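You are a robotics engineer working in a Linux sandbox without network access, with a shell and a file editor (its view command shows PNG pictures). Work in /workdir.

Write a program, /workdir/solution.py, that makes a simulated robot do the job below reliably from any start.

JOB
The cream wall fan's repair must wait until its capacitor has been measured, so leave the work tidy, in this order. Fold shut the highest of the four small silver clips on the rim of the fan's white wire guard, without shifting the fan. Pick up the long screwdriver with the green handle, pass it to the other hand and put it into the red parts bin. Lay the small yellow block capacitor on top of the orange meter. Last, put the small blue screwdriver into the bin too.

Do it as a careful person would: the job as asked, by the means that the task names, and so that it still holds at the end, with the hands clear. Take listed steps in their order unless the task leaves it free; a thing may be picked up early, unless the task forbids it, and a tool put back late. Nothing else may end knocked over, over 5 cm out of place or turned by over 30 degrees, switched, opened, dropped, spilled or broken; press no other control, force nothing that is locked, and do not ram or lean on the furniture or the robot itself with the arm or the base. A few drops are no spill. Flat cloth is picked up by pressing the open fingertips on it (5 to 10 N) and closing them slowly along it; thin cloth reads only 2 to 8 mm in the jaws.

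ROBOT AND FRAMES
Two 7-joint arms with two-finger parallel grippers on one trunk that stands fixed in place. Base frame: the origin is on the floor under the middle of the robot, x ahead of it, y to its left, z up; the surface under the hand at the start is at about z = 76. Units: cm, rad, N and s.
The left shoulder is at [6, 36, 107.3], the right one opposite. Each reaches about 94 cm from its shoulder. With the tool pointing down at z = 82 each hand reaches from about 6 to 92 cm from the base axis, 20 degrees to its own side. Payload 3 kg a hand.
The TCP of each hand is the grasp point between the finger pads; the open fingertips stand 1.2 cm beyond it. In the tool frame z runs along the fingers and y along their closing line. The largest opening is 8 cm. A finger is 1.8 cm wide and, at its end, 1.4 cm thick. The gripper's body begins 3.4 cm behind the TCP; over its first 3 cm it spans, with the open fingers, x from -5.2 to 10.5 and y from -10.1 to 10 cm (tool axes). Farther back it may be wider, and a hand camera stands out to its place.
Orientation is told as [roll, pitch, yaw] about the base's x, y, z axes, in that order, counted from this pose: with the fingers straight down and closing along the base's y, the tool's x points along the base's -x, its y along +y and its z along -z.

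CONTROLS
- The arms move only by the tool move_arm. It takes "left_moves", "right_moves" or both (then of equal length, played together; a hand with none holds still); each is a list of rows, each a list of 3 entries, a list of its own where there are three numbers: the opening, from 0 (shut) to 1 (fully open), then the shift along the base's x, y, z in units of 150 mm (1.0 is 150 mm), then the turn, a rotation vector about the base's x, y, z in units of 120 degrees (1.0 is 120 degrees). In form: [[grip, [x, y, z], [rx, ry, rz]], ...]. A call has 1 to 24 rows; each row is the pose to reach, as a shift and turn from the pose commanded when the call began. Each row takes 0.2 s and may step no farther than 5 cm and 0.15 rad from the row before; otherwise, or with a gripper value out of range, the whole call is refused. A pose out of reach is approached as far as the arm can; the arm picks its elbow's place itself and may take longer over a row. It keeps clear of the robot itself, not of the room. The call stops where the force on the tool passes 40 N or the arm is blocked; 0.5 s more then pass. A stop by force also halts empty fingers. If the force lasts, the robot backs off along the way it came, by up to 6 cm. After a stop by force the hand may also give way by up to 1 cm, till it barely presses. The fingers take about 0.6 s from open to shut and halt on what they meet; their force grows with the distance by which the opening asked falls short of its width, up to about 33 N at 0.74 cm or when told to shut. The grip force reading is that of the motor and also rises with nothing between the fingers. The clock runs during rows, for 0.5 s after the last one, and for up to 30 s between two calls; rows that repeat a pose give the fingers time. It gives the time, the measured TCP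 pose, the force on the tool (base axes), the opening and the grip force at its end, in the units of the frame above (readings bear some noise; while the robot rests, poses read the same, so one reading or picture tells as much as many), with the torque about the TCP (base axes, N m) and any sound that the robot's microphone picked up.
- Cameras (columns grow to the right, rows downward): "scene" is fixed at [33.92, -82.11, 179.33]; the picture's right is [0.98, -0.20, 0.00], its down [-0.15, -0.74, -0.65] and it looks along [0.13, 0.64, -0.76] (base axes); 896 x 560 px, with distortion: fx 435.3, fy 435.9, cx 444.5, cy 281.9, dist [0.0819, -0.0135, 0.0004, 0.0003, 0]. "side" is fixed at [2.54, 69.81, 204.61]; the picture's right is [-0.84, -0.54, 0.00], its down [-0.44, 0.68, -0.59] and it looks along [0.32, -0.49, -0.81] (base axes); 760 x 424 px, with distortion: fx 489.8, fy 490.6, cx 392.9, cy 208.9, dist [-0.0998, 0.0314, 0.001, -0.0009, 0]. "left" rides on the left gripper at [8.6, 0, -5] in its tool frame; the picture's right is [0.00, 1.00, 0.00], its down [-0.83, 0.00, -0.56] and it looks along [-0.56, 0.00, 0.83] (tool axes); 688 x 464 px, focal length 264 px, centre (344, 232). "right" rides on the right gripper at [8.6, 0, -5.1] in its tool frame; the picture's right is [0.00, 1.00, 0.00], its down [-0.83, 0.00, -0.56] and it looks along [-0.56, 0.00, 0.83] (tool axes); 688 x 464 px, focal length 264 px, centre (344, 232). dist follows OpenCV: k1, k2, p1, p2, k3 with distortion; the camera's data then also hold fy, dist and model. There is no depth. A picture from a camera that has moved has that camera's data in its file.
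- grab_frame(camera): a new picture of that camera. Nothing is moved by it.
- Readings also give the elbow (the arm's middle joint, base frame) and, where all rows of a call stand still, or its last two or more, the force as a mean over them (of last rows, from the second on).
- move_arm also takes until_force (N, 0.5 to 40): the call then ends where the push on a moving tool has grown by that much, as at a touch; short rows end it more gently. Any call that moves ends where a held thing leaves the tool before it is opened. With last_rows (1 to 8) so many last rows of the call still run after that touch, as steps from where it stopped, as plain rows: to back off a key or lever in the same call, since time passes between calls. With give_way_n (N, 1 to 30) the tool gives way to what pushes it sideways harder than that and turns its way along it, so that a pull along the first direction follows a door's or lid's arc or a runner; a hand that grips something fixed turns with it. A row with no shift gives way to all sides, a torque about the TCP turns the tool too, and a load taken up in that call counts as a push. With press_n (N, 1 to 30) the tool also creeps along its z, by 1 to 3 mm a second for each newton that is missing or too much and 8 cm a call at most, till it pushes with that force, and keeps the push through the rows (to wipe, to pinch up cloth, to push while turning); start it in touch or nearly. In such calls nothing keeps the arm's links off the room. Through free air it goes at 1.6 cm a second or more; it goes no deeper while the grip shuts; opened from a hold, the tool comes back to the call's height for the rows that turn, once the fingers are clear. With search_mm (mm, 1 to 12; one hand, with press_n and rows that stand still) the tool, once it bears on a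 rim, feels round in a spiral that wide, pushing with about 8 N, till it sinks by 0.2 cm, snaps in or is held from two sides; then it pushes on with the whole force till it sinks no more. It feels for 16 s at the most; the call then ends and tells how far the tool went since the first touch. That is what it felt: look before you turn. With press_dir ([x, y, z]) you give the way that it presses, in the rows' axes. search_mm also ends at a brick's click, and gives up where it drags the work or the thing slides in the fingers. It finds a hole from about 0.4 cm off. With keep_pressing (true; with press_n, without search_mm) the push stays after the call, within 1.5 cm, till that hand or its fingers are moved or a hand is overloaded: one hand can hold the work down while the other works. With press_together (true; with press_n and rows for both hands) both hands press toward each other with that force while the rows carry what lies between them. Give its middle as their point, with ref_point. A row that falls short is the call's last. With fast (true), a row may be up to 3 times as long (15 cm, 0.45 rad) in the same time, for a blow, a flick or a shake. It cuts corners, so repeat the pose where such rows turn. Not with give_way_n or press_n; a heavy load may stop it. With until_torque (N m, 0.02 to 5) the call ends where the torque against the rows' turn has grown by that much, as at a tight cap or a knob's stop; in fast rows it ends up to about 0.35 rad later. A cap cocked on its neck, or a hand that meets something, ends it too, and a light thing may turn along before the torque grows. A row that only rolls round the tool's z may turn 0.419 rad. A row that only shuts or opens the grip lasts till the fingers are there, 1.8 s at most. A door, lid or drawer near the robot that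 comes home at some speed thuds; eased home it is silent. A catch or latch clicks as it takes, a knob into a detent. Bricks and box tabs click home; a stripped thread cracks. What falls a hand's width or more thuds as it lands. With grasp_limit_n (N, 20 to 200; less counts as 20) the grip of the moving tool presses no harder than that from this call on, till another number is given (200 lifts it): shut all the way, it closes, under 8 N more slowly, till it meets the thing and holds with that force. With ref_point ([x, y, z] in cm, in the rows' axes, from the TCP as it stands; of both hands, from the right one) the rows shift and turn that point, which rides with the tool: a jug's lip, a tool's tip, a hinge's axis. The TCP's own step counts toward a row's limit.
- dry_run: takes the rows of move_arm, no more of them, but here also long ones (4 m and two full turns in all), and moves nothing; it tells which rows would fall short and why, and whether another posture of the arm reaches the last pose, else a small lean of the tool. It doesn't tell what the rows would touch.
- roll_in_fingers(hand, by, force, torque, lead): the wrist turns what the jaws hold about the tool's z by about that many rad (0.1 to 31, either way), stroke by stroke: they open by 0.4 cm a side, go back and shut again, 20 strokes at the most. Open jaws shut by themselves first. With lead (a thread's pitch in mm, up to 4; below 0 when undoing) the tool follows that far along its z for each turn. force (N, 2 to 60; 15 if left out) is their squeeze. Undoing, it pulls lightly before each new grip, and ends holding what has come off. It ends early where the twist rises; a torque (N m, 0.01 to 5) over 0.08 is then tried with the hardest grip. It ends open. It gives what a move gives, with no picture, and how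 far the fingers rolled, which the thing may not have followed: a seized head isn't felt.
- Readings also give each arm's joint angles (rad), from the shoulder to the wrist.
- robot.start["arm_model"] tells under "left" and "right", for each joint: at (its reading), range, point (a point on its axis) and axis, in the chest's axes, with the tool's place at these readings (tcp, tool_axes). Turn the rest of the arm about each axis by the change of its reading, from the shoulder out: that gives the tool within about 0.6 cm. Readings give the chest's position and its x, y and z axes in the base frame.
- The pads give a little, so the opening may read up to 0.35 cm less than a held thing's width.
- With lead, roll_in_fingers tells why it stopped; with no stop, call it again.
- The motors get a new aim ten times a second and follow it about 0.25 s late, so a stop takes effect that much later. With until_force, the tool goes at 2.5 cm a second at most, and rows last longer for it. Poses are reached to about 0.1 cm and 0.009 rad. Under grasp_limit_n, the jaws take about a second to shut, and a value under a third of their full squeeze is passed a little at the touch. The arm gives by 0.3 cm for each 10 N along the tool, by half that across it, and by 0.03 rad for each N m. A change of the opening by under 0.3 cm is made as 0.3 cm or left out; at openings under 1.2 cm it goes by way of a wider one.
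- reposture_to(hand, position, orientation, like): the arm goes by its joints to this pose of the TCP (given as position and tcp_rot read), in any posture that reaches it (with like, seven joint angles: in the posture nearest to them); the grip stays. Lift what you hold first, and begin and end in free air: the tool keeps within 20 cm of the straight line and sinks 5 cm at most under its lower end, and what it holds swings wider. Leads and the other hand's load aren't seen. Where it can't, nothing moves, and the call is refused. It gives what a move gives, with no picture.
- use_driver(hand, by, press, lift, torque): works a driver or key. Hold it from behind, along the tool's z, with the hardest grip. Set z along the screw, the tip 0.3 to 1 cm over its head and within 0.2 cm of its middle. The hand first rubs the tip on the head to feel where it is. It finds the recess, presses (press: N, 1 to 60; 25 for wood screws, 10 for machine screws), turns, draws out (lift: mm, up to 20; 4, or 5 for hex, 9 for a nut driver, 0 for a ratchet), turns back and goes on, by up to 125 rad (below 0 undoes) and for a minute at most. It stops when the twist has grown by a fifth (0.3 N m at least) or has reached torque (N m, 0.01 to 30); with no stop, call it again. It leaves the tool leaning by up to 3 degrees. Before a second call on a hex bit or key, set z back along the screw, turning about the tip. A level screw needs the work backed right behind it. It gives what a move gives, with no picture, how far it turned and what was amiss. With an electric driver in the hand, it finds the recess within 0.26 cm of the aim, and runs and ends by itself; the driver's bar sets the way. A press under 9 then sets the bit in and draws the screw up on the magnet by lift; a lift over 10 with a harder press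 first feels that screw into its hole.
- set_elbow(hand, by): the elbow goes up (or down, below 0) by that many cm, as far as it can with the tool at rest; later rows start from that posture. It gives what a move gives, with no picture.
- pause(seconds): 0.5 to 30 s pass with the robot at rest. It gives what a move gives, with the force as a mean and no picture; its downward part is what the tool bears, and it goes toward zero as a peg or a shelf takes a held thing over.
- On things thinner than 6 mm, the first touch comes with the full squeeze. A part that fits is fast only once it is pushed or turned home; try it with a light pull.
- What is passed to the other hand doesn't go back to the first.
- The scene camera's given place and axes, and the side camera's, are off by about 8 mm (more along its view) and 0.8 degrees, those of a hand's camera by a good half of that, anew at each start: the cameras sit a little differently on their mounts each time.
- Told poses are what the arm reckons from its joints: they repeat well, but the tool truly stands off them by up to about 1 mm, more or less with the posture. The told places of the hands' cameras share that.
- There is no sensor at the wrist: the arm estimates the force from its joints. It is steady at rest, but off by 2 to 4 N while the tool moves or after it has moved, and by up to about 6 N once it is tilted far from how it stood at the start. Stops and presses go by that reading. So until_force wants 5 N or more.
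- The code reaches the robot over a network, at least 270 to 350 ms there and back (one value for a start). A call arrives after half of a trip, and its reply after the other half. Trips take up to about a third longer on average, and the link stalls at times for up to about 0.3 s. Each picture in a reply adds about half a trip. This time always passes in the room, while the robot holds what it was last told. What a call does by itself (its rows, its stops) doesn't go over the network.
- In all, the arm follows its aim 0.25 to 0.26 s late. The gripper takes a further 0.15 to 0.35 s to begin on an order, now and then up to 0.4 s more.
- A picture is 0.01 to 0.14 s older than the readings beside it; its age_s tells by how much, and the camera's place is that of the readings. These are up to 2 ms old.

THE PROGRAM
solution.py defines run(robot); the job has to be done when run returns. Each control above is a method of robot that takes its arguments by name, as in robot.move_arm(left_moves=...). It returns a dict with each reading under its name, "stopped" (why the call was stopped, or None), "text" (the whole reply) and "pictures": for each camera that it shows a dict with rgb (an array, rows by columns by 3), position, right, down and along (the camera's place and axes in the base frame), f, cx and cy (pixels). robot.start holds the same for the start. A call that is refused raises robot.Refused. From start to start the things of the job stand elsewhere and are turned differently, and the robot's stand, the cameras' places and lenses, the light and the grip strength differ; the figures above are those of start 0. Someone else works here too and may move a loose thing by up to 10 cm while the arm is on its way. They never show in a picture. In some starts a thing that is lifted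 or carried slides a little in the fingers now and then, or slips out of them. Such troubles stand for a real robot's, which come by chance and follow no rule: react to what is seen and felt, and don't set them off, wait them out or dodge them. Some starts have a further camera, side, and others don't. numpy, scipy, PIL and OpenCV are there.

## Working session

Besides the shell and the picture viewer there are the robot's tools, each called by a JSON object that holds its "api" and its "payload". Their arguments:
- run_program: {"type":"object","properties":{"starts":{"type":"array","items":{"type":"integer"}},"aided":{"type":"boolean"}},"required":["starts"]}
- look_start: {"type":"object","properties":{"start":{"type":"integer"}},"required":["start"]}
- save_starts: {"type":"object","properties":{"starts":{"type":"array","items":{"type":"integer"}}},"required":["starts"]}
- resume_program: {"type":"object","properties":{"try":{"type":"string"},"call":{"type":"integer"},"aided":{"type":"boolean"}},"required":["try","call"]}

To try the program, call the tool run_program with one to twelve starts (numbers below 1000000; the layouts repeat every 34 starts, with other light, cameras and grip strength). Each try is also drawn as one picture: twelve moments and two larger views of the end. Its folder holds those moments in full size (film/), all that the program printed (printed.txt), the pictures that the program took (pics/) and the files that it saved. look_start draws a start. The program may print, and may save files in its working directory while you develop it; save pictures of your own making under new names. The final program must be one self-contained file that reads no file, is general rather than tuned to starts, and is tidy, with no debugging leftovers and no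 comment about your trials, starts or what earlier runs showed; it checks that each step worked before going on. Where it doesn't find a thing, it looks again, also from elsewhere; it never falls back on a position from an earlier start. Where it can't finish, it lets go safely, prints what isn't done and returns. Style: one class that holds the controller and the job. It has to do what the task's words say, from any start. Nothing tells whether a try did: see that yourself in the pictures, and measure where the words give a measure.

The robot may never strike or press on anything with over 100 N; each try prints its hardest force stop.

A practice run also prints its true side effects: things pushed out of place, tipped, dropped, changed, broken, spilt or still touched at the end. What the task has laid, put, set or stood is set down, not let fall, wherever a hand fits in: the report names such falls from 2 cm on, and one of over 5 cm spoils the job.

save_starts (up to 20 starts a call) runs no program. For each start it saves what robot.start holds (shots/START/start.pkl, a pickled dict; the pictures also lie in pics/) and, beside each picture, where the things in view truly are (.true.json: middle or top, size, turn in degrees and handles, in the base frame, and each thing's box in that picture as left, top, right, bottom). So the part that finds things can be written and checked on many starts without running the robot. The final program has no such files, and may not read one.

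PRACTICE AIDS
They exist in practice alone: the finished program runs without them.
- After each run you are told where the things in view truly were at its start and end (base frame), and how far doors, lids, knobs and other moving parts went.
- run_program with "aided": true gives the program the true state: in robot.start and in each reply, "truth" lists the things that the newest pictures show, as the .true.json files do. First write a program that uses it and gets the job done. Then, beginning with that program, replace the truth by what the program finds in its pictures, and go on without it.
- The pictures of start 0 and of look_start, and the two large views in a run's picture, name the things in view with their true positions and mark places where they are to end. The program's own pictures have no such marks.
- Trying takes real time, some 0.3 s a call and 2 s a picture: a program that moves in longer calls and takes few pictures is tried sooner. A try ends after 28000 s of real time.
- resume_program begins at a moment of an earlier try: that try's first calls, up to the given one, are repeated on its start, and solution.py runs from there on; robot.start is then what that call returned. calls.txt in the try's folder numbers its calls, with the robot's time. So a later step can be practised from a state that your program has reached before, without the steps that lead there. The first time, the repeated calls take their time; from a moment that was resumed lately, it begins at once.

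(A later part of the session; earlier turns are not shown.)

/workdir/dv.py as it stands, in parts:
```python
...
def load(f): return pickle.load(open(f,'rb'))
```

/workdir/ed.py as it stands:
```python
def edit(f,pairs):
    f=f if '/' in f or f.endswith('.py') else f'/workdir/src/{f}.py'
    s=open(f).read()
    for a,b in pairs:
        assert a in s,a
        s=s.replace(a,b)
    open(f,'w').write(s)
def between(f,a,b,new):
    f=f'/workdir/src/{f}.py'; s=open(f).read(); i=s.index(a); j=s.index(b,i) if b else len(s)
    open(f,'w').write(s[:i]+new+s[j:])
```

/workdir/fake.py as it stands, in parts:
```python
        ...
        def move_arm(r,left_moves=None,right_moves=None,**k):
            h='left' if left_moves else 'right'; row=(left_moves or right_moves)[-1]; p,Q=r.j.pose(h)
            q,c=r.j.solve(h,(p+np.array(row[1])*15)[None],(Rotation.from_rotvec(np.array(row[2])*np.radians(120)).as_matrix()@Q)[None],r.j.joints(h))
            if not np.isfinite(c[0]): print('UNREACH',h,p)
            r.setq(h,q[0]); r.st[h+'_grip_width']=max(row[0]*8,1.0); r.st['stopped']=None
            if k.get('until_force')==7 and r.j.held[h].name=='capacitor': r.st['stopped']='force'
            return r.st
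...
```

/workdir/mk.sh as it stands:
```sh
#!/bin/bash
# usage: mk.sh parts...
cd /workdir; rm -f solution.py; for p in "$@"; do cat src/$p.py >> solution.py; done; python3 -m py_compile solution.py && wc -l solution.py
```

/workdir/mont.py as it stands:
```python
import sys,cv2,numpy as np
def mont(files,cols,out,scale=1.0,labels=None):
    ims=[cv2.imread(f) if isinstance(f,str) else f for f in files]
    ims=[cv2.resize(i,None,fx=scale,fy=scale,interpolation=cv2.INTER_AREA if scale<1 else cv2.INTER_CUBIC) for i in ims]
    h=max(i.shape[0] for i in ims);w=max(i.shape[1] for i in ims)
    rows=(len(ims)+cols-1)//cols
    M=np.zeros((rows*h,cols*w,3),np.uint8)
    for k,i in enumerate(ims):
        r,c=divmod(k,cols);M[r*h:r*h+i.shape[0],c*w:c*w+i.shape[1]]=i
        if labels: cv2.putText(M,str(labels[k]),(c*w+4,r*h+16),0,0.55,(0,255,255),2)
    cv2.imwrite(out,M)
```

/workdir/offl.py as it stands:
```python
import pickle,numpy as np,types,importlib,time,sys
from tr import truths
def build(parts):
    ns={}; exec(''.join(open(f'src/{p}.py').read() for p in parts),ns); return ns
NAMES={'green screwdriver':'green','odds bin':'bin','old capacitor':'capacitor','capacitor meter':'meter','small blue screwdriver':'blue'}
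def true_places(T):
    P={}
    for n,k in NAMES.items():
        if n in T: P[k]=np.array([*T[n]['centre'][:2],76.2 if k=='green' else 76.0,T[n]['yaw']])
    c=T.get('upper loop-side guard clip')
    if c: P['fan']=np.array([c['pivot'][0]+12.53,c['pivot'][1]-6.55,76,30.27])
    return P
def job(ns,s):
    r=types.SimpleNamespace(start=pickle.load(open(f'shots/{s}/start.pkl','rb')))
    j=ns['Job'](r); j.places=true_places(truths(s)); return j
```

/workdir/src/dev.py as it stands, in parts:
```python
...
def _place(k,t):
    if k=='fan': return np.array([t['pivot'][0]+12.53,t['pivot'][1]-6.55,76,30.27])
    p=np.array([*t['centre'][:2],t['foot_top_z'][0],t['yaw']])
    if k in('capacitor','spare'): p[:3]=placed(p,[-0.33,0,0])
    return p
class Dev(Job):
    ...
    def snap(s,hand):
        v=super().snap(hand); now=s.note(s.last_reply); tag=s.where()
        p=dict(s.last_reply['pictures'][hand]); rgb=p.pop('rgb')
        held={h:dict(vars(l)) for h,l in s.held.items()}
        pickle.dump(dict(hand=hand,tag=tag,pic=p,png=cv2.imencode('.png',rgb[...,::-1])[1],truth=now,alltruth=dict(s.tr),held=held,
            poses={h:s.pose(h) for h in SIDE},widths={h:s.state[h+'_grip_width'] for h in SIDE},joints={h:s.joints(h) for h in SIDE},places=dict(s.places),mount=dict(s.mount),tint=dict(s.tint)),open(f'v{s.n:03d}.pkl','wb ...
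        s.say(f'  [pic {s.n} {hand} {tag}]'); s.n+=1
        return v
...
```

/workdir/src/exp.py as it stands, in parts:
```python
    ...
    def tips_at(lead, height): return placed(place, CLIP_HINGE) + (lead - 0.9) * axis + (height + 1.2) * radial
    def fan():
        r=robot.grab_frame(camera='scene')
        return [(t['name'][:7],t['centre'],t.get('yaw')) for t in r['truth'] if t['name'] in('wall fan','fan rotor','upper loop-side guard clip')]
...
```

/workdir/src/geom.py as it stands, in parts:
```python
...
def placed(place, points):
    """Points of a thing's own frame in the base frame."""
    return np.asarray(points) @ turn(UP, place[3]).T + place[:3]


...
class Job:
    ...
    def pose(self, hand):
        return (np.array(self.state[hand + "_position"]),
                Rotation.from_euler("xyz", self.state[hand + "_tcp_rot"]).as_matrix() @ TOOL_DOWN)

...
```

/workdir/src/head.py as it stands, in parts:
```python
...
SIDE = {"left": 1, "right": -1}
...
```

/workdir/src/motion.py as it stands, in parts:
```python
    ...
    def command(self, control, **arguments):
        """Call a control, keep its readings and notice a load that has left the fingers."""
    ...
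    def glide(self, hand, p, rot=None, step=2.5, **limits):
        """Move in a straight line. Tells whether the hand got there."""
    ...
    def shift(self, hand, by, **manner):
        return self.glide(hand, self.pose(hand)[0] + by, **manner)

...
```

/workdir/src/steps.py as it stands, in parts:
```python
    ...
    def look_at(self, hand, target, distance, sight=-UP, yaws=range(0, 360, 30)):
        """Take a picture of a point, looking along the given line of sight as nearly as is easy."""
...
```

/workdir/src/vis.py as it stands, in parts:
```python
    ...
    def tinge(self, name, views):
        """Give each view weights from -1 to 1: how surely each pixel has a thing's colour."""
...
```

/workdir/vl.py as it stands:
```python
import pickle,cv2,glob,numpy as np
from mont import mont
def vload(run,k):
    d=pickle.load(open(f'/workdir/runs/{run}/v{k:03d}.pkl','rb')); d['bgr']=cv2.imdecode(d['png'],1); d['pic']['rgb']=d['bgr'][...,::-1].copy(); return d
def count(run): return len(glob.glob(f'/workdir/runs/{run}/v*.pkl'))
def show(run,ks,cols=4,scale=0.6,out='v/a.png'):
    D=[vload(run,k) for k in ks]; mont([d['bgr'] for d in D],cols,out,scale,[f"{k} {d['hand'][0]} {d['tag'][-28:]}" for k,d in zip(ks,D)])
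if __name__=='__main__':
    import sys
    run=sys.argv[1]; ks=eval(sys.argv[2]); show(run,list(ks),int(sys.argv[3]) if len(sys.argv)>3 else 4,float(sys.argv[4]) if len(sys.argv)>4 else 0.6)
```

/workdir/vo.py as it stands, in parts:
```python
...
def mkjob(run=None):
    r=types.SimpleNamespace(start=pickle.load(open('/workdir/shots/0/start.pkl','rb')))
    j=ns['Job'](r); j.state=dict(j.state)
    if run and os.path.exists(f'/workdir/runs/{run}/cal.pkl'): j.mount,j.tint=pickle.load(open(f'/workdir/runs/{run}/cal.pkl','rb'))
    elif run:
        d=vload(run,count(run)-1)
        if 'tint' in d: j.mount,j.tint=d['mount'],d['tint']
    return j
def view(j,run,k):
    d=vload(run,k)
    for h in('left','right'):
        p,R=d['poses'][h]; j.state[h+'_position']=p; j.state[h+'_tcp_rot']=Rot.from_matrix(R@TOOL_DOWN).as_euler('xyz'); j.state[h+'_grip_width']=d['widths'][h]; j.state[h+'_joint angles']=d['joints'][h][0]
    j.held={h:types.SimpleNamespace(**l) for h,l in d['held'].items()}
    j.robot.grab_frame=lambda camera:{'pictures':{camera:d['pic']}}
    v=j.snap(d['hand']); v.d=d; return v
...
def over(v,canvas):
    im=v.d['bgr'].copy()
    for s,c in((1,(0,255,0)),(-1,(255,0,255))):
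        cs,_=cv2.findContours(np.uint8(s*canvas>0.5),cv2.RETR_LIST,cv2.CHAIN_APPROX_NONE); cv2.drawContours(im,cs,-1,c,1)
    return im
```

{"api": "resume_program", "payload": {"try": "013_start33", "call": 46, "aided": true}}

```text
start 33: the program ran to its end; ended at 166 s after 15 calls; force stops 0; side effects: none; picture: runs/019_start33/film.png
truly, at the start (base frame, cm): upper loop-side guard clip middle [93.3, 37.7, 106.0], turned to 80.0 degrees (shut 0.0, open 80.0); green screwdriver middle [98.2, -15.2, 77.4], turned 11.0 degrees; odds bin middle [46.5, -5.9, 82.2], turned 166.0 degrees; old capacitor middle [52.4, 16.3, 76.9], turned -114.0 degrees; capacitor meter middle [63.7, 27.0, 78.3], turned -166.0 degrees; small blue screwdriver middle [39.5, -28.4, 76.8], turned 90.0 degrees
truly, at the end (base frame, cm): upper loop-side guard clip middle [94.3, 37.9, 106.3], turned to 0.1 degrees (shut 0.0, open 80.0); green screwdriver middle [98.2, -15.2, 77.4], turned 11.0 degrees; odds bin middle [46.5, -5.9, 82.2], turned 166.0 degrees; old capacitor middle [52.4, 16.3, 76.9], turned -114.0 degrees; capacitor meter middle [63.7, 27.0, 78.3], turned -166.0 degrees; small blue screwdriver middle [39.5, -28.4, 76.8], turned 90.0 degrees; fan rotor middle [105.8, 30.5, 92.5], turned to -0.1 degrees (shut 0.0, open 360.0); fan head middle [97.0, 24.6, 86.1], turned to 0.2 degrees (shut 0.0, open 35.0); red motor lead middle [90.5, 25.3, 83.2]; fan tilt joint middle [106.3, 20.3, 89.1], turned to 0.0 degrees (shut 0.0, open 25.0); upper neck-side guard clip middle [114.7, 13.2, 95.6], turned to 80.0 degrees (shut 0.0, open 80.0); meter needle middle [65.9, 23.8, 79.8], turned to 0.0 degrees (shut 0.0, open 90.0); meter test key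 middle [61.9, 34.0, 79.8], slid to -0.0 (shut 0.0, open 0.2); taped splice middle [86.4, 14.3, 76.5], turned -90.0 degrees; yellow swing lead middle [94.7, 12.3, 77.3]; wall fan middle [109.7, 7.0, 87.8], turned -59.0 degrees
truly, parts that move: upper loop-side guard clip turns from 0 (shut) to 80 (open) degrees: 80 at the start, 0.1 to 80 on the way, 0.1 at the end; fan rotor turns from 0 (shut) to 360 (open) degrees: -0 at the start, -0.1 to -0 on the way, -0.1 at the end; fan head turns from 0 (shut) to 35 (open) degrees: 0.1 at the start, 0.1 to 0.2 on the way, 0.2 at the end; fan tilt joint turns from 0 (shut) to 25 (open) degrees: -0 at the start, -0 to -0 on the way, 0 at the end; meter test key slides from 0 (shut) to 2 (open) mm: -0 at the start, -0 to -0 on the way, -0 at the end; meter needle turns from 0 (shut) to 90 (open) degrees: 0 at the start, 0 to 0 on the way, 0 at the end; upper neck-side guard clip turns from 0 (shut) to 80 (open) degrees: 80 at the start, 80 to 80 on the way, 80 at the end
-0.4 [-0.36  0.68 -0.01] [ 1.1 -0.6] False
-0.23 [-0.19  0.76  0.06] [2.2 0.1] False
-0.06 [-0.11  0.67 -0.04] [ 2.4 -0.4] False
0.11 [ 0.15  0.71 -0.05] [ 1.3 -0.1] False
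0.28 [0.23 0.74 0.05] [1.9 0.5] False
0.45 [ 0.55  0.69 -0.04] [1.8 1.3] False
0.62 [0.55 0.68 0.04] [1.3 0.9] False
0.79 [0.84 0.68 0.02] [1.1 0.4] True
[('upper l', [94.3, 37.9, 106.3], None), ('fan rot', [105.8, 30.5, 92.5], None), ('wall fa', [109.7, 7.0, 87.8], -59.0)]
[('upper l', [94.3, 37.9, 106.3], None), ('fan rot', [105.8, 30.5, 92.5], None), ('wall fa', [109.7, 7.0, 87.8], -59.0)]
```

```bash
cd /workdir && python3 - <<'E'
from ed import *
between('exp','    for lead in np.arange(-0.4','    j.shift(hand, 0.6','''    j.glide(hand,tips_at(-0.4,H),rot,step=0.3)
    for k in range(9):
        robot.move_arm(left_moves=[[0,(axis*0.012*(i+1)/15).tolist(),[0,0,0]] for i in range(8)]); j.command('pause',seconds=2)
        d=j.pose(hand)[0]-tips_at(0,0)
        print(np.round([d@axis,d@radial,d@np.cross(radial,axis)],2),np.round(j.state['left_wrist_force']@np.c_[axis,radial],1),fan()[-1:])
''')
E
./mk.sh head geom motion cam vis steps dev exp
```

```text
1130 solution.py
```

{"api": "resume_program", "payload": {"try": "013_start33", "call": 46, "aided": true}}

```text
start 33: the program ran to its end; ended at 211 s after 35 calls; force stops 0; side effects: none; picture: runs/020_start33/film.png
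truly, at the start (base frame, cm): upper loop-side guard clip middle [93.3, 37.7, 106.0], turned to 80.0 degrees (shut 0.0, open 80.0); green screwdriver middle [98.2, -15.2, 77.4], turned 11.0 degrees; odds bin middle [46.5, -5.9, 82.2], turned 166.0 degrees; old capacitor middle [52.4, 16.3, 76.9], turned -114.0 degrees; capacitor meter middle [63.7, 27.0, 78.3], turned -166.0 degrees; small blue screwdriver middle [39.5, -28.4, 76.8], turned 90.0 degrees
truly, at the end (base frame, cm): upper loop-side guard clip middle [93.9, 37.9, 106.3], turned to 28.2 degrees (shut 0.0, open 80.0); green screwdriver middle [98.2, -15.2, 77.4], turned 11.0 degrees; odds bin middle [46.5, -5.9, 82.2], turned 166.0 degrees; old capacitor middle [52.4, 16.3, 76.9], turned -114.0 degrees; capacitor meter middle [63.7, 27.0, 78.3], turned -166.0 degrees; small blue screwdriver middle [39.5, -28.4, 76.8], turned 90.0 degrees; fan rotor middle [105.9, 30.5, 92.5], turned to -0.0 degrees (shut 0.0, open 360.0); fan head middle [97.0, 24.6, 86.1], turned to 0.2 degrees (shut 0.0, open 35.0); red motor lead middle [90.5, 25.3, 83.2]; fan tilt joint middle [106.3, 20.3, 89.1], turned to -0.0 degrees (shut 0.0, open 25.0); upper neck-side guard clip middle [114.7, 13.1, 95.5], turned to 80.0 degrees (shut 0.0, open 80.0); meter needle middle [65.9, 23.8, 79.8], turned to 0.0 degrees (shut 0.0, open 90.0); meter test key middle [61.9, 34.0, 79.8], slid to -0.0 (shut 0.0, open 0.2); taped splice middle [86.4, 14.3, 76.5], turned -90.0 degrees; yellow swing lead middle [94.7, 12.3, 77.3]; wall fan middle [109.7, 7.0, 87.8], turned -59.0 degrees
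truly, parts that move: upper loop-side guard clip turns from 0 (shut) to 80 (open) degrees: 80 at the start, 28.2 to 80 on the way, 28.2 at the end; fan rotor turns from 0 (shut) to 360 (open) degrees: -0 at the start, -0.1 to -0 on the way, -0 at the end; fan head turns from 0 (shut) to 35 (open) degrees: 0.1 at the start, 0.1 to 0.2 on the way, 0.2 at the end; fan tilt joint turns from 0 (shut) to 25 (open) degrees: -0 at the start, -0 to -0 on the way, -0 at the end; meter test key slides from 0 (shut) to 2 (open) mm: -0 at the start, -0 to -0 on the way, -0 at the end; meter needle turns from 0 (shut) to 90 (open) degrees: 0 at the start, 0 to 0 on the way, 0 at the end; upper neck-side guard clip turns from 0 (shut) to 80 (open) degrees: 80 at the start, 80 to 80 on the way, 80 at the end
[-0.29  0.7  -0.03] [ 1.2 -0.4] [('wall fa', [109.7, 7.0, 87.8], -59.0)]
[-0.19  0.7  -0.  ] [1.4 1.6] [('wall fa', [109.7, 7.0, 87.8], -59.0)]
[-0.01  0.72  0.  ] [ 1.5 -0.3] [('wall fa', [109.7, 7.0, 87.8], -59.0)]
[-0.01  0.72  0.  ] [ 1.3 -0.1] [('wall fa', [109.7, 7.0, 87.8], -59.0)]
[ 0.07  0.72 -0.03] [2.3 0.2] [('wall fa', [109.7, 7.0, 87.8], -59.0)]
[ 0.25  0.72 -0.06] [ 1.2 -0.1] [('wall fa', [109.7, 7.0, 87.8], -59.0)]
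[ 0.25  0.72 -0.06] [1.1 0.1] [('wall fa', [109.7, 7.0, 87.8], -59.0)]
[ 0.4   0.71 -0.02] [0.8 0.4] [('wall fa', [109.7, 7.0, 87.8], -59.0)]
[ 0.49  0.73 -0.04] [ 1.9 -0.1] [('wall fa', [109.7, 7.0, 87.8], -59.0)]
[('upper l', [93.9, 37.9, 106.3], None), ('fan rot', [105.9, 30.5, 92.5], None), ('wall fa', [109.7, 7.0, 87.8], -59.0)]
[('upper l', [93.9, 37.9, 106.3], None), ('fan rot', [105.9, 30.5, 92.5], None), ('wall fa', [109.7, 7.0, 87.8], -59.0)]
```

```bash
cd /workdir && python3 - <<'E'
from ed import *
between('exp','    j.glide(hand,tips_at(-0.4,H)','    j.shift(hand, 0.6','''    j.glide(hand,tips_at(-0.4,H),rot,step=0.3)
    j.glide(hand,tips_at(0.6,H),rot,step=0.1)
    for k in range(12):
        robot.move_arm(left_moves=[[0,(axis*0.025*(i+1)/15).tolist(),[0,0,0]] for i in range(4)]); j.command('pause',seconds=3)
        d=j.pose(hand)[0]-tips_at(0,0)
        print(np.round([d@axis,d@radial,d@np.cross(radial,axis)],2),np.round(j.state['left_wrist_force']@np.c_[axis,radial],1),fan()[-2:])
''')
E
./mk.sh head geom motion cam vis steps dev exp
```

```text
1131 solution.py
```

{"api": "resume_program", "payload": {"try": "013_start33", "call": 46, "aided": true}}

```text
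start 33: the program ran to its end; ended at 234 s after 45 calls; force stops 0; side effects: none; picture: runs/021_start33/film.png
truly, at the start (base frame, cm): upper loop-side guard clip middle [93.3, 37.7, 106.0], turned to 80.0 degrees (shut 0.0, open 80.0); green screwdriver middle [98.2, -15.2, 77.4], turned 11.0 degrees; odds bin middle [46.5, -5.9, 82.2], turned 166.0 degrees; old capacitor middle [52.4, 16.3, 76.9], turned -114.0 degrees; capacitor meter middle [63.7, 27.0, 78.3], turned -166.0 degrees; small blue screwdriver middle [39.5, -28.4, 76.8], turned 90.0 degrees
truly, at the end (base frame, cm): upper loop-side guard clip middle [94.8, 37.9, 106.4], turned to -0.0 degrees (shut 0.0, open 80.0); green screwdriver middle [98.2, -15.2, 77.4], turned 11.0 degrees; odds bin middle [46.5, -5.9, 82.2], turned 166.0 degrees; old capacitor middle [52.4, 16.3, 76.9], turned -114.0 degrees; capacitor meter middle [63.7, 27.0, 78.3], turned -166.0 degrees; small blue screwdriver middle [39.5, -28.4, 76.8], turned 90.0 degrees; fan rotor middle [106.2, 30.4, 92.5], turned to 0.1 degrees (shut 0.0, open 360.0); fan head middle [97.2, 24.7, 86.1], turned to 0.8 degrees (shut 0.0, open 35.0); red motor lead middle [90.6, 25.4, 83.3]; fan tilt joint middle [106.5, 20.3, 89.0], turned to -0.4 degrees (shut 0.0, open 25.0); upper neck-side guard clip middle [115.0, 13.0, 95.3], turned to 80.0 degrees (shut 0.0, open 80.0); meter needle middle [65.9, 23.8, 79.8], turned to 0.0 degrees (shut 0.0, open 90.0); meter test key middle [61.9, 34.0, 79.8], slid to -0.0 (shut 0.0, open 0.2); taped splice middle [86.4, 14.3, 76.5], turned -90.0 degrees; yellow swing lead middle [94.7, 12.3, 77.3]; wall fan middle [109.9, 7.0, 87.6], turned -58.0 degrees
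truly, parts that move: upper loop-side guard clip turns from 0 (shut) to 80 (open) degrees: 80 at the start, -0 to 80 on the way, -0 at the end; fan rotor turns from 0 (shut) to 360 (open) degrees: -0 at the start, -0.1 to 0.1 on the way, 0.1 at the end; fan head turns from 0 (shut) to 35 (open) degrees: 0.1 at the start, 0.1 to 0.8 on the way, 0.8 at the end; fan tilt joint turns from 0 (shut) to 25 (open) degrees: -0 at the start, -0.4 to -0 on the way, -0.4 at the end; meter test key slides from 0 (shut) to 2 (open) mm: -0 at the start, -0 to -0 on the way, -0 at the end; meter needle turns from 0 (shut) to 90 (open) degrees: 0 at the start, 0 to 0 on the way, 0 at the end; upper neck-side guard clip turns from 0 (shut) to 80 (open) degrees: 80 at the start, 80 to 80 on the way, 80 at the end
[ 0.68  0.67 -0.06] [ 0.8 -0.6] [('fan rot', [105.9, 30.5, 92.5], None), ('wall fa', [109.7, 7.0, 87.8], -59.0)]
[0.77 0.68 0.02] [-0.2  0.5] [('fan rot', [105.9, 30.5, 92.5], None), ('wall fa', [109.7, 7.0, 87.8], -59.0)]
[0.89 0.68 0.05] [ 0.9 -0.3] [('fan rot', [105.9, 30.5, 92.5], None), ('wall fa', [109.7, 7.0, 87.8], -59.0)]
[0.95 0.69 0.01] [ 2.  -0.3] [('fan rot', [105.9, 30.5, 92.5], None), ('wall fa', [109.7, 7.0, 87.8], -59.0)]
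[ 1.07  0.64 -0.02] [-2.2  0.9] [('fan rot', [105.9, 30.5, 92.5], None), ('wall fa', [109.7, 7.0, 87.8], -59.0)]
[ 1.07  0.65 -0.03] [-2.2  0.7] [('fan rot', [105.9, 30.5, 92.5], None), ('wall fa', [109.7, 7.0, 87.8], -59.0)]
[ 1.12  0.63 -0.06] [-4.2  0.4] [('fan rot', [105.9, 30.5, 92.5], None), ('wall fa', [109.8, 7.0, 87.8], -59.0)]
[ 1.23  0.59 -0.04] [-4.1 -0.5] [('fan rot', [106.0, 30.5, 92.5], None), ('wall fa', [109.8, 7.0, 87.7], -59.0)]
[ 1.32  0.55 -0.06] [-5.2 -1.2] [('fan rot', [106.0, 30.5, 92.5], None), ('wall fa', [109.8, 7.0, 87.7], -58.0)]
[1.47 0.63 0.04] [-3.9  0.5] [('fan rot', [106.1, 30.4, 92.5], None), ('wall fa', [109.9, 7.0, 87.6], -58.0)]
[1.53 0.58 0.08] [-4.4  0.1] [('fan rot', [106.2, 30.4, 92.5], None), ('wall fa', [109.9, 7.0, 87.6], -58.0)]
[1.73 0.68 0.03] [1.3 0. ] [('fan rot', [106.2, 30.4, 92.5], None), ('wall fa', [109.9, 7.0, 87.6], -58.0)]
[('upper l', [94.8, 37.9, 106.4], None), ('fan rot', [106.2, 30.4, 92.5], None), ('wall fa', [109.9, 7.0, 87.6], -58.0)]
[('upper l', [94.8, 37.9, 106.4], None), ('fan rot', [106.2, 30.4, 92.5], None), ('wall fa', [109.9, 7.0, 87.6], -58.0)]
```

```bash
cd /workdir && cat > t20.py <<'E'
from vo import *
ims=[];labs=[]
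for run,ks in (('013_start8',(0,7,8,9)),('013_start22',(0,7,8,9)),('013_start33',(0,7,8,9))):
    j=mkjob(run)
    for k in ks:
        v=view(j,run,k); j.tinge('fan',[v])
        ims.append(over(v,np.sign(v.weights))); labs.append(f'{run[4:]} {k}')
mont(ims,4,'v/a.png',0.55,labs)
E
python3 t20.py
```

```text
(no output)
```

View /workdir/v/a.png

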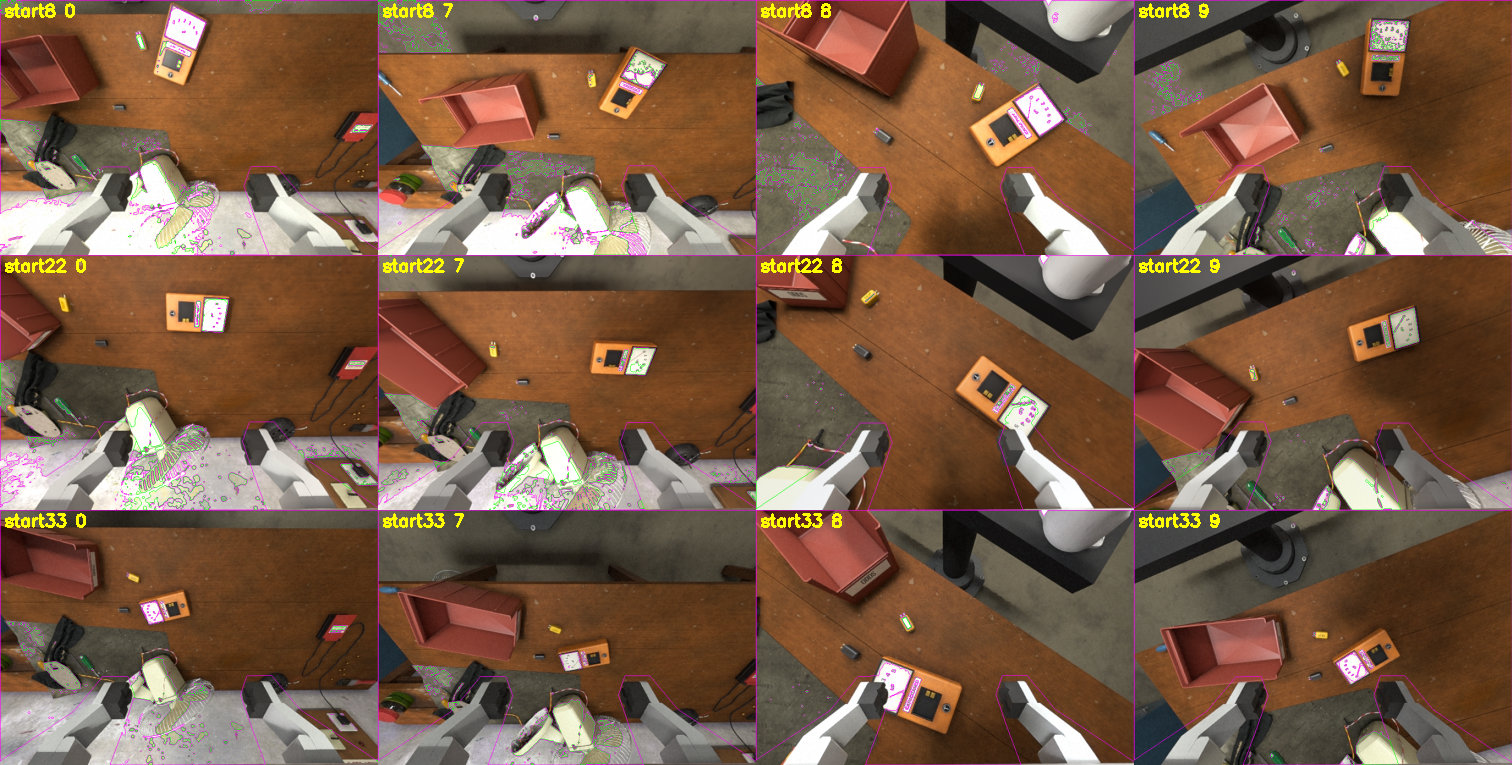

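```bash
cd /workdir && grep -c "pic " runs/013_start8/log.txt; grep -A1 "pic \(1[2-9]\|2[0-9]\) " runs/013_start8/log.txt | grep LOC | cut -c1-60 | cat -n | sed -n 8,16p; python3 - <<'E'
from vl import *
L=[('013_start8',k) for k in (1,20,21,22,23,24)]+[('013_start22',1),('013_start33',1),('013_start33',16),('013_start29',0),('013_start29',1),('013_start29',12)]
mont([vload(r,k)['bgr'] for r,k in L],4,'v/a.png',0.55,[f'{r[4:]} {k}' for r,k in L])
E
```

```text
70
     8	LOC fan None  [(0.45, 101, -30, 253), (0.34, 113, 22, 278), 
     9	LOC fan None  [(0.44, 73, 29, 148), (0.3, 106, 14, 287), (0.
    10	LOC fan None  [(0.35, 93, -43, 290), (0.27, 85, -16, 84), (0
    11	LOC fan None  [(0.57, 102, 35, 28), (0.39, 91, 3, 228), (0.2
    12	LOC fan None  [(0.39, 77, -14, 94), (0.39, 77, -14, 94), (0.
    13	LOC fan None  [(0.25, 88, 42, 105), (0.19, 59, -4, 123), (0.
    14	LOC fan None  [(0.33, 101, 37, 31), (0.23, 89, -26, -31), (0
    15	LOC fan None  [(0.42, 96, -45, 280), (0.28, 103, -23, 45), (
    16	LOC fan None  [(0.5, 38, 49, 272), (0.45, 19, 69, 143), (0.3
```

View /workdir/v/a.png

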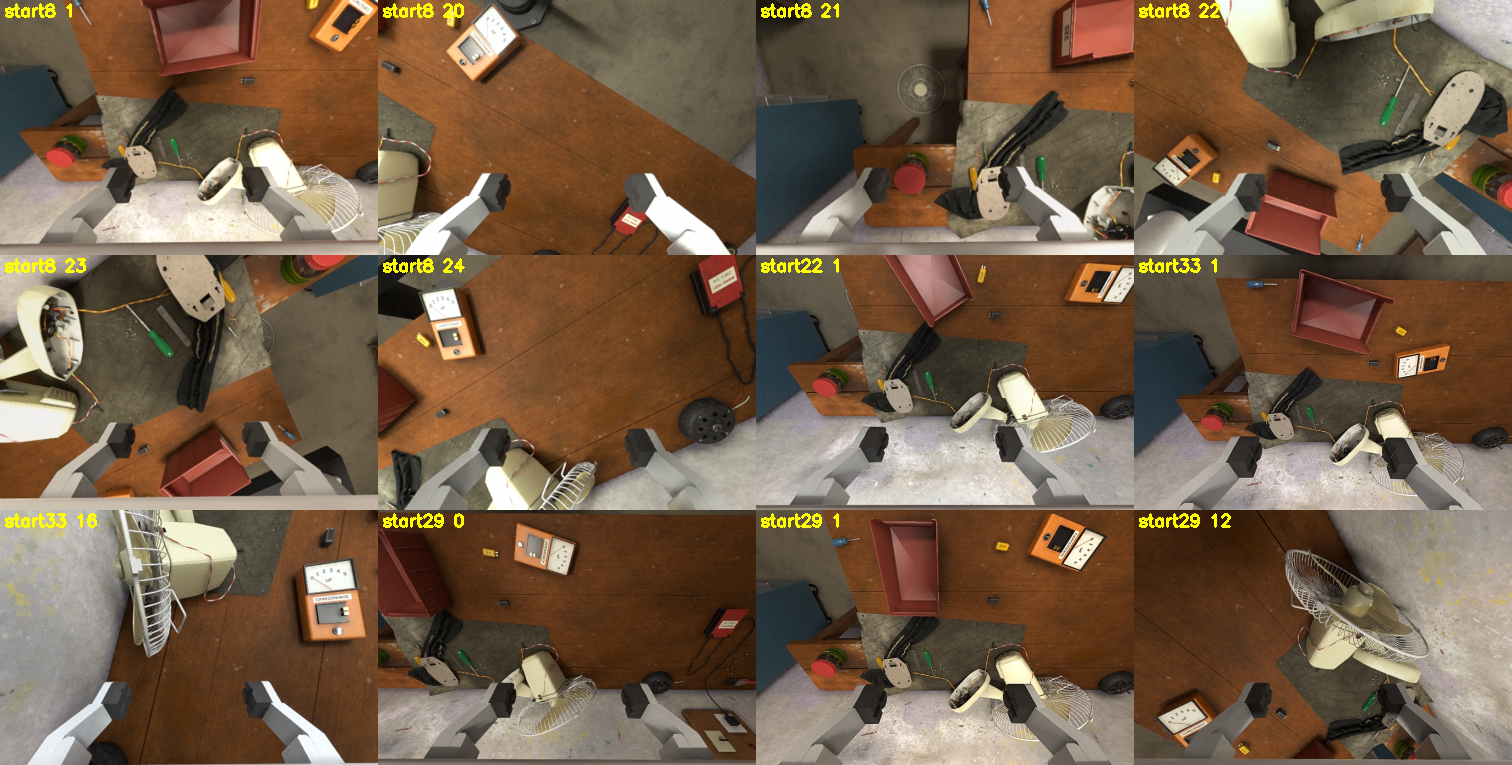

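```bash
cd /workdir && python3 - <<'E'
from vl import *
for r in ('013_start8','013_start22','013_start33','013_start29','013_start1'):
    out=[]
    for k in range(min(count(r),22)):
        d=vload(r,k); g=d['bgr'].astype(float)
        out.append('%s%d/%d%%'%(d['hand'][0],g.mean(),100*(g.min(2)>225).mean()))
    print(r,' '.join(out))
E
python3 - <<'E'
import pickle,numpy as np,glob
for s in range(0,34,3):
    try: d=pickle.load(open(f'/workdir/shots/{s}/start.pkl','rb'))
    except Exception as e: continue
    print(s,d['left_position'],d['right_position'],list(d['pictures']),np.round(d['pictures']['scene']['position']))
E
```

```text
013_start8 l116/10% r110/3% r86/0% r89/5% r76/0% r85/0% r82/0% l114/6% l102/5% l89/2% l86/0% l108/4% l92/1% r82/0% l91/2% r82/0% l109/7% r112/3% r103/4% l101/5% l95/5% r86/1%
013_start22 l107/5% r108/1% r88/0% r86/3% r79/0% r85/1% r76/0% l100/3% l90/4% l79/1% l105/6% l89/1%
013_start33 l91/0% r89/0% r80/0% r75/2% r62/0% r65/0% r72/0% l78/0% l85/4% l72/0% l78/1% l85/0% l79/0% l80/0% l94/2% l92/1% l109/4% l73/0% l90/1% l124/0% l131/4% l104/0%
013_start29 l72/0% r92/0% r76/0% r73/1% r64/0% r68/0% r70/0% l63/0% l73/2% l53/0% l62/0% l63/0% l92/0% l90/0% l109/0% l102/0% r73/0% r62/0% r66/0% r69/0% r74/0% l91/0%
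013_start1 l91/0% r101/2% r94/1% r83/2% r75/0% r86/1% r81/0% l81/0% l77/3% l75/1% l85/3% l72/1% l98/1% l106/1% l131/2% l139/8% r87/3% r78/0% r71/0% r80/0% r74/0% l121/2%
0 [54.86, 25.33, 128.45] [50.98, -21.71, 128.83] ['scene', 'right', 'left', 'side'] [ 34. -82. 179.]
3 [49.19, 29.08, 121.69] [54.86, -15.29, 123.94] ['scene', 'right', 'left', 'side'] [ 69.  80. 155.]
6 [57.44, 31.36, 122.76] [47.15, -11.51, 129.38] ['scene', 'right', 'left', 'side'] [ 98.  42. 186.]
9 [58.29, 30.73, 129.33] [53.84, -12.15, 123.09] ['scene', 'right', 'left', 'side'] [ 34. -70. 177.]
12 [57.54, 38.31, 124.08] [48.17, -6.14, 120.82] ['scene', 'right', 'left', 'side'] [ 29.  80. 151.]
15 [46.97, 33.17, 124.68] [47.72, -9.01, 119.66] ['scene', 'right', 'left', 'side'] [ 59. -73. 172.]
18 [53.1, 30.31, 129.93] [56.47, -22.75, 124.16] ['scene', 'right', 'left', 'side'] [ 11. -86. 159.]
21 [54.3, 32.09, 124.46] [59.85, -20.97, 128.72] ['scene', 'right', 'left', 'side'] [ 49. -82. 175.]
24 [47.82, 39.93, 126.64] [51.24, -3.3, 124.12] ['scene', 'right', 'left', 'side'] [  12. -117.  171.]
27 [59.48, 33.9, 122.8] [61.95, -15.93, 125.16] ['scene', 'right', 'left', 'side'] [ 43.  51. 185.]
30 [45.61, 24.63, 124.71] [47.86, -7.92, 128.57] ['scene', 'right', 'left', 'side'] [ 84. -77. 163.]
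33 [49.51, 35.87, 127.25] [47.44, -10.22, 124.56] ['scene', 'right', 'left', 'side'] [  28. -114.  172.]
```

```bash
cd /workdir && cat > src/exp.py <<'E'

def run(robot):
    j=Dev(robot)
    views=[j.snap(h) for h in SIDE]
    for hand in ('right','left'):
        s=SIDE[hand]
        j.look_at(hand,np.array([80,20.*s,76]),66,np.array([0.5,0,-0.86]),[0])
        j.look_at(hand,np.array([80,20.*s,76]),60,np.array([0.2,0,-0.98]),[180,-150*s,-180*s])
    f=_place('fan',j.tr['fan']); m=placed(f,[-12,-6,10])
    for sight in ((0,0,-1),(0.6,0,-0.8),(0.4,-0.5,-0.77),(0.4,0.5,-0.77)):
        try: j.look_at('left',m,52,np.array(sight))
        except RuntimeError as e: print(e)
E
./mk.sh head geom motion cam vis steps dev exp
```

```text
1122 solution.py
```

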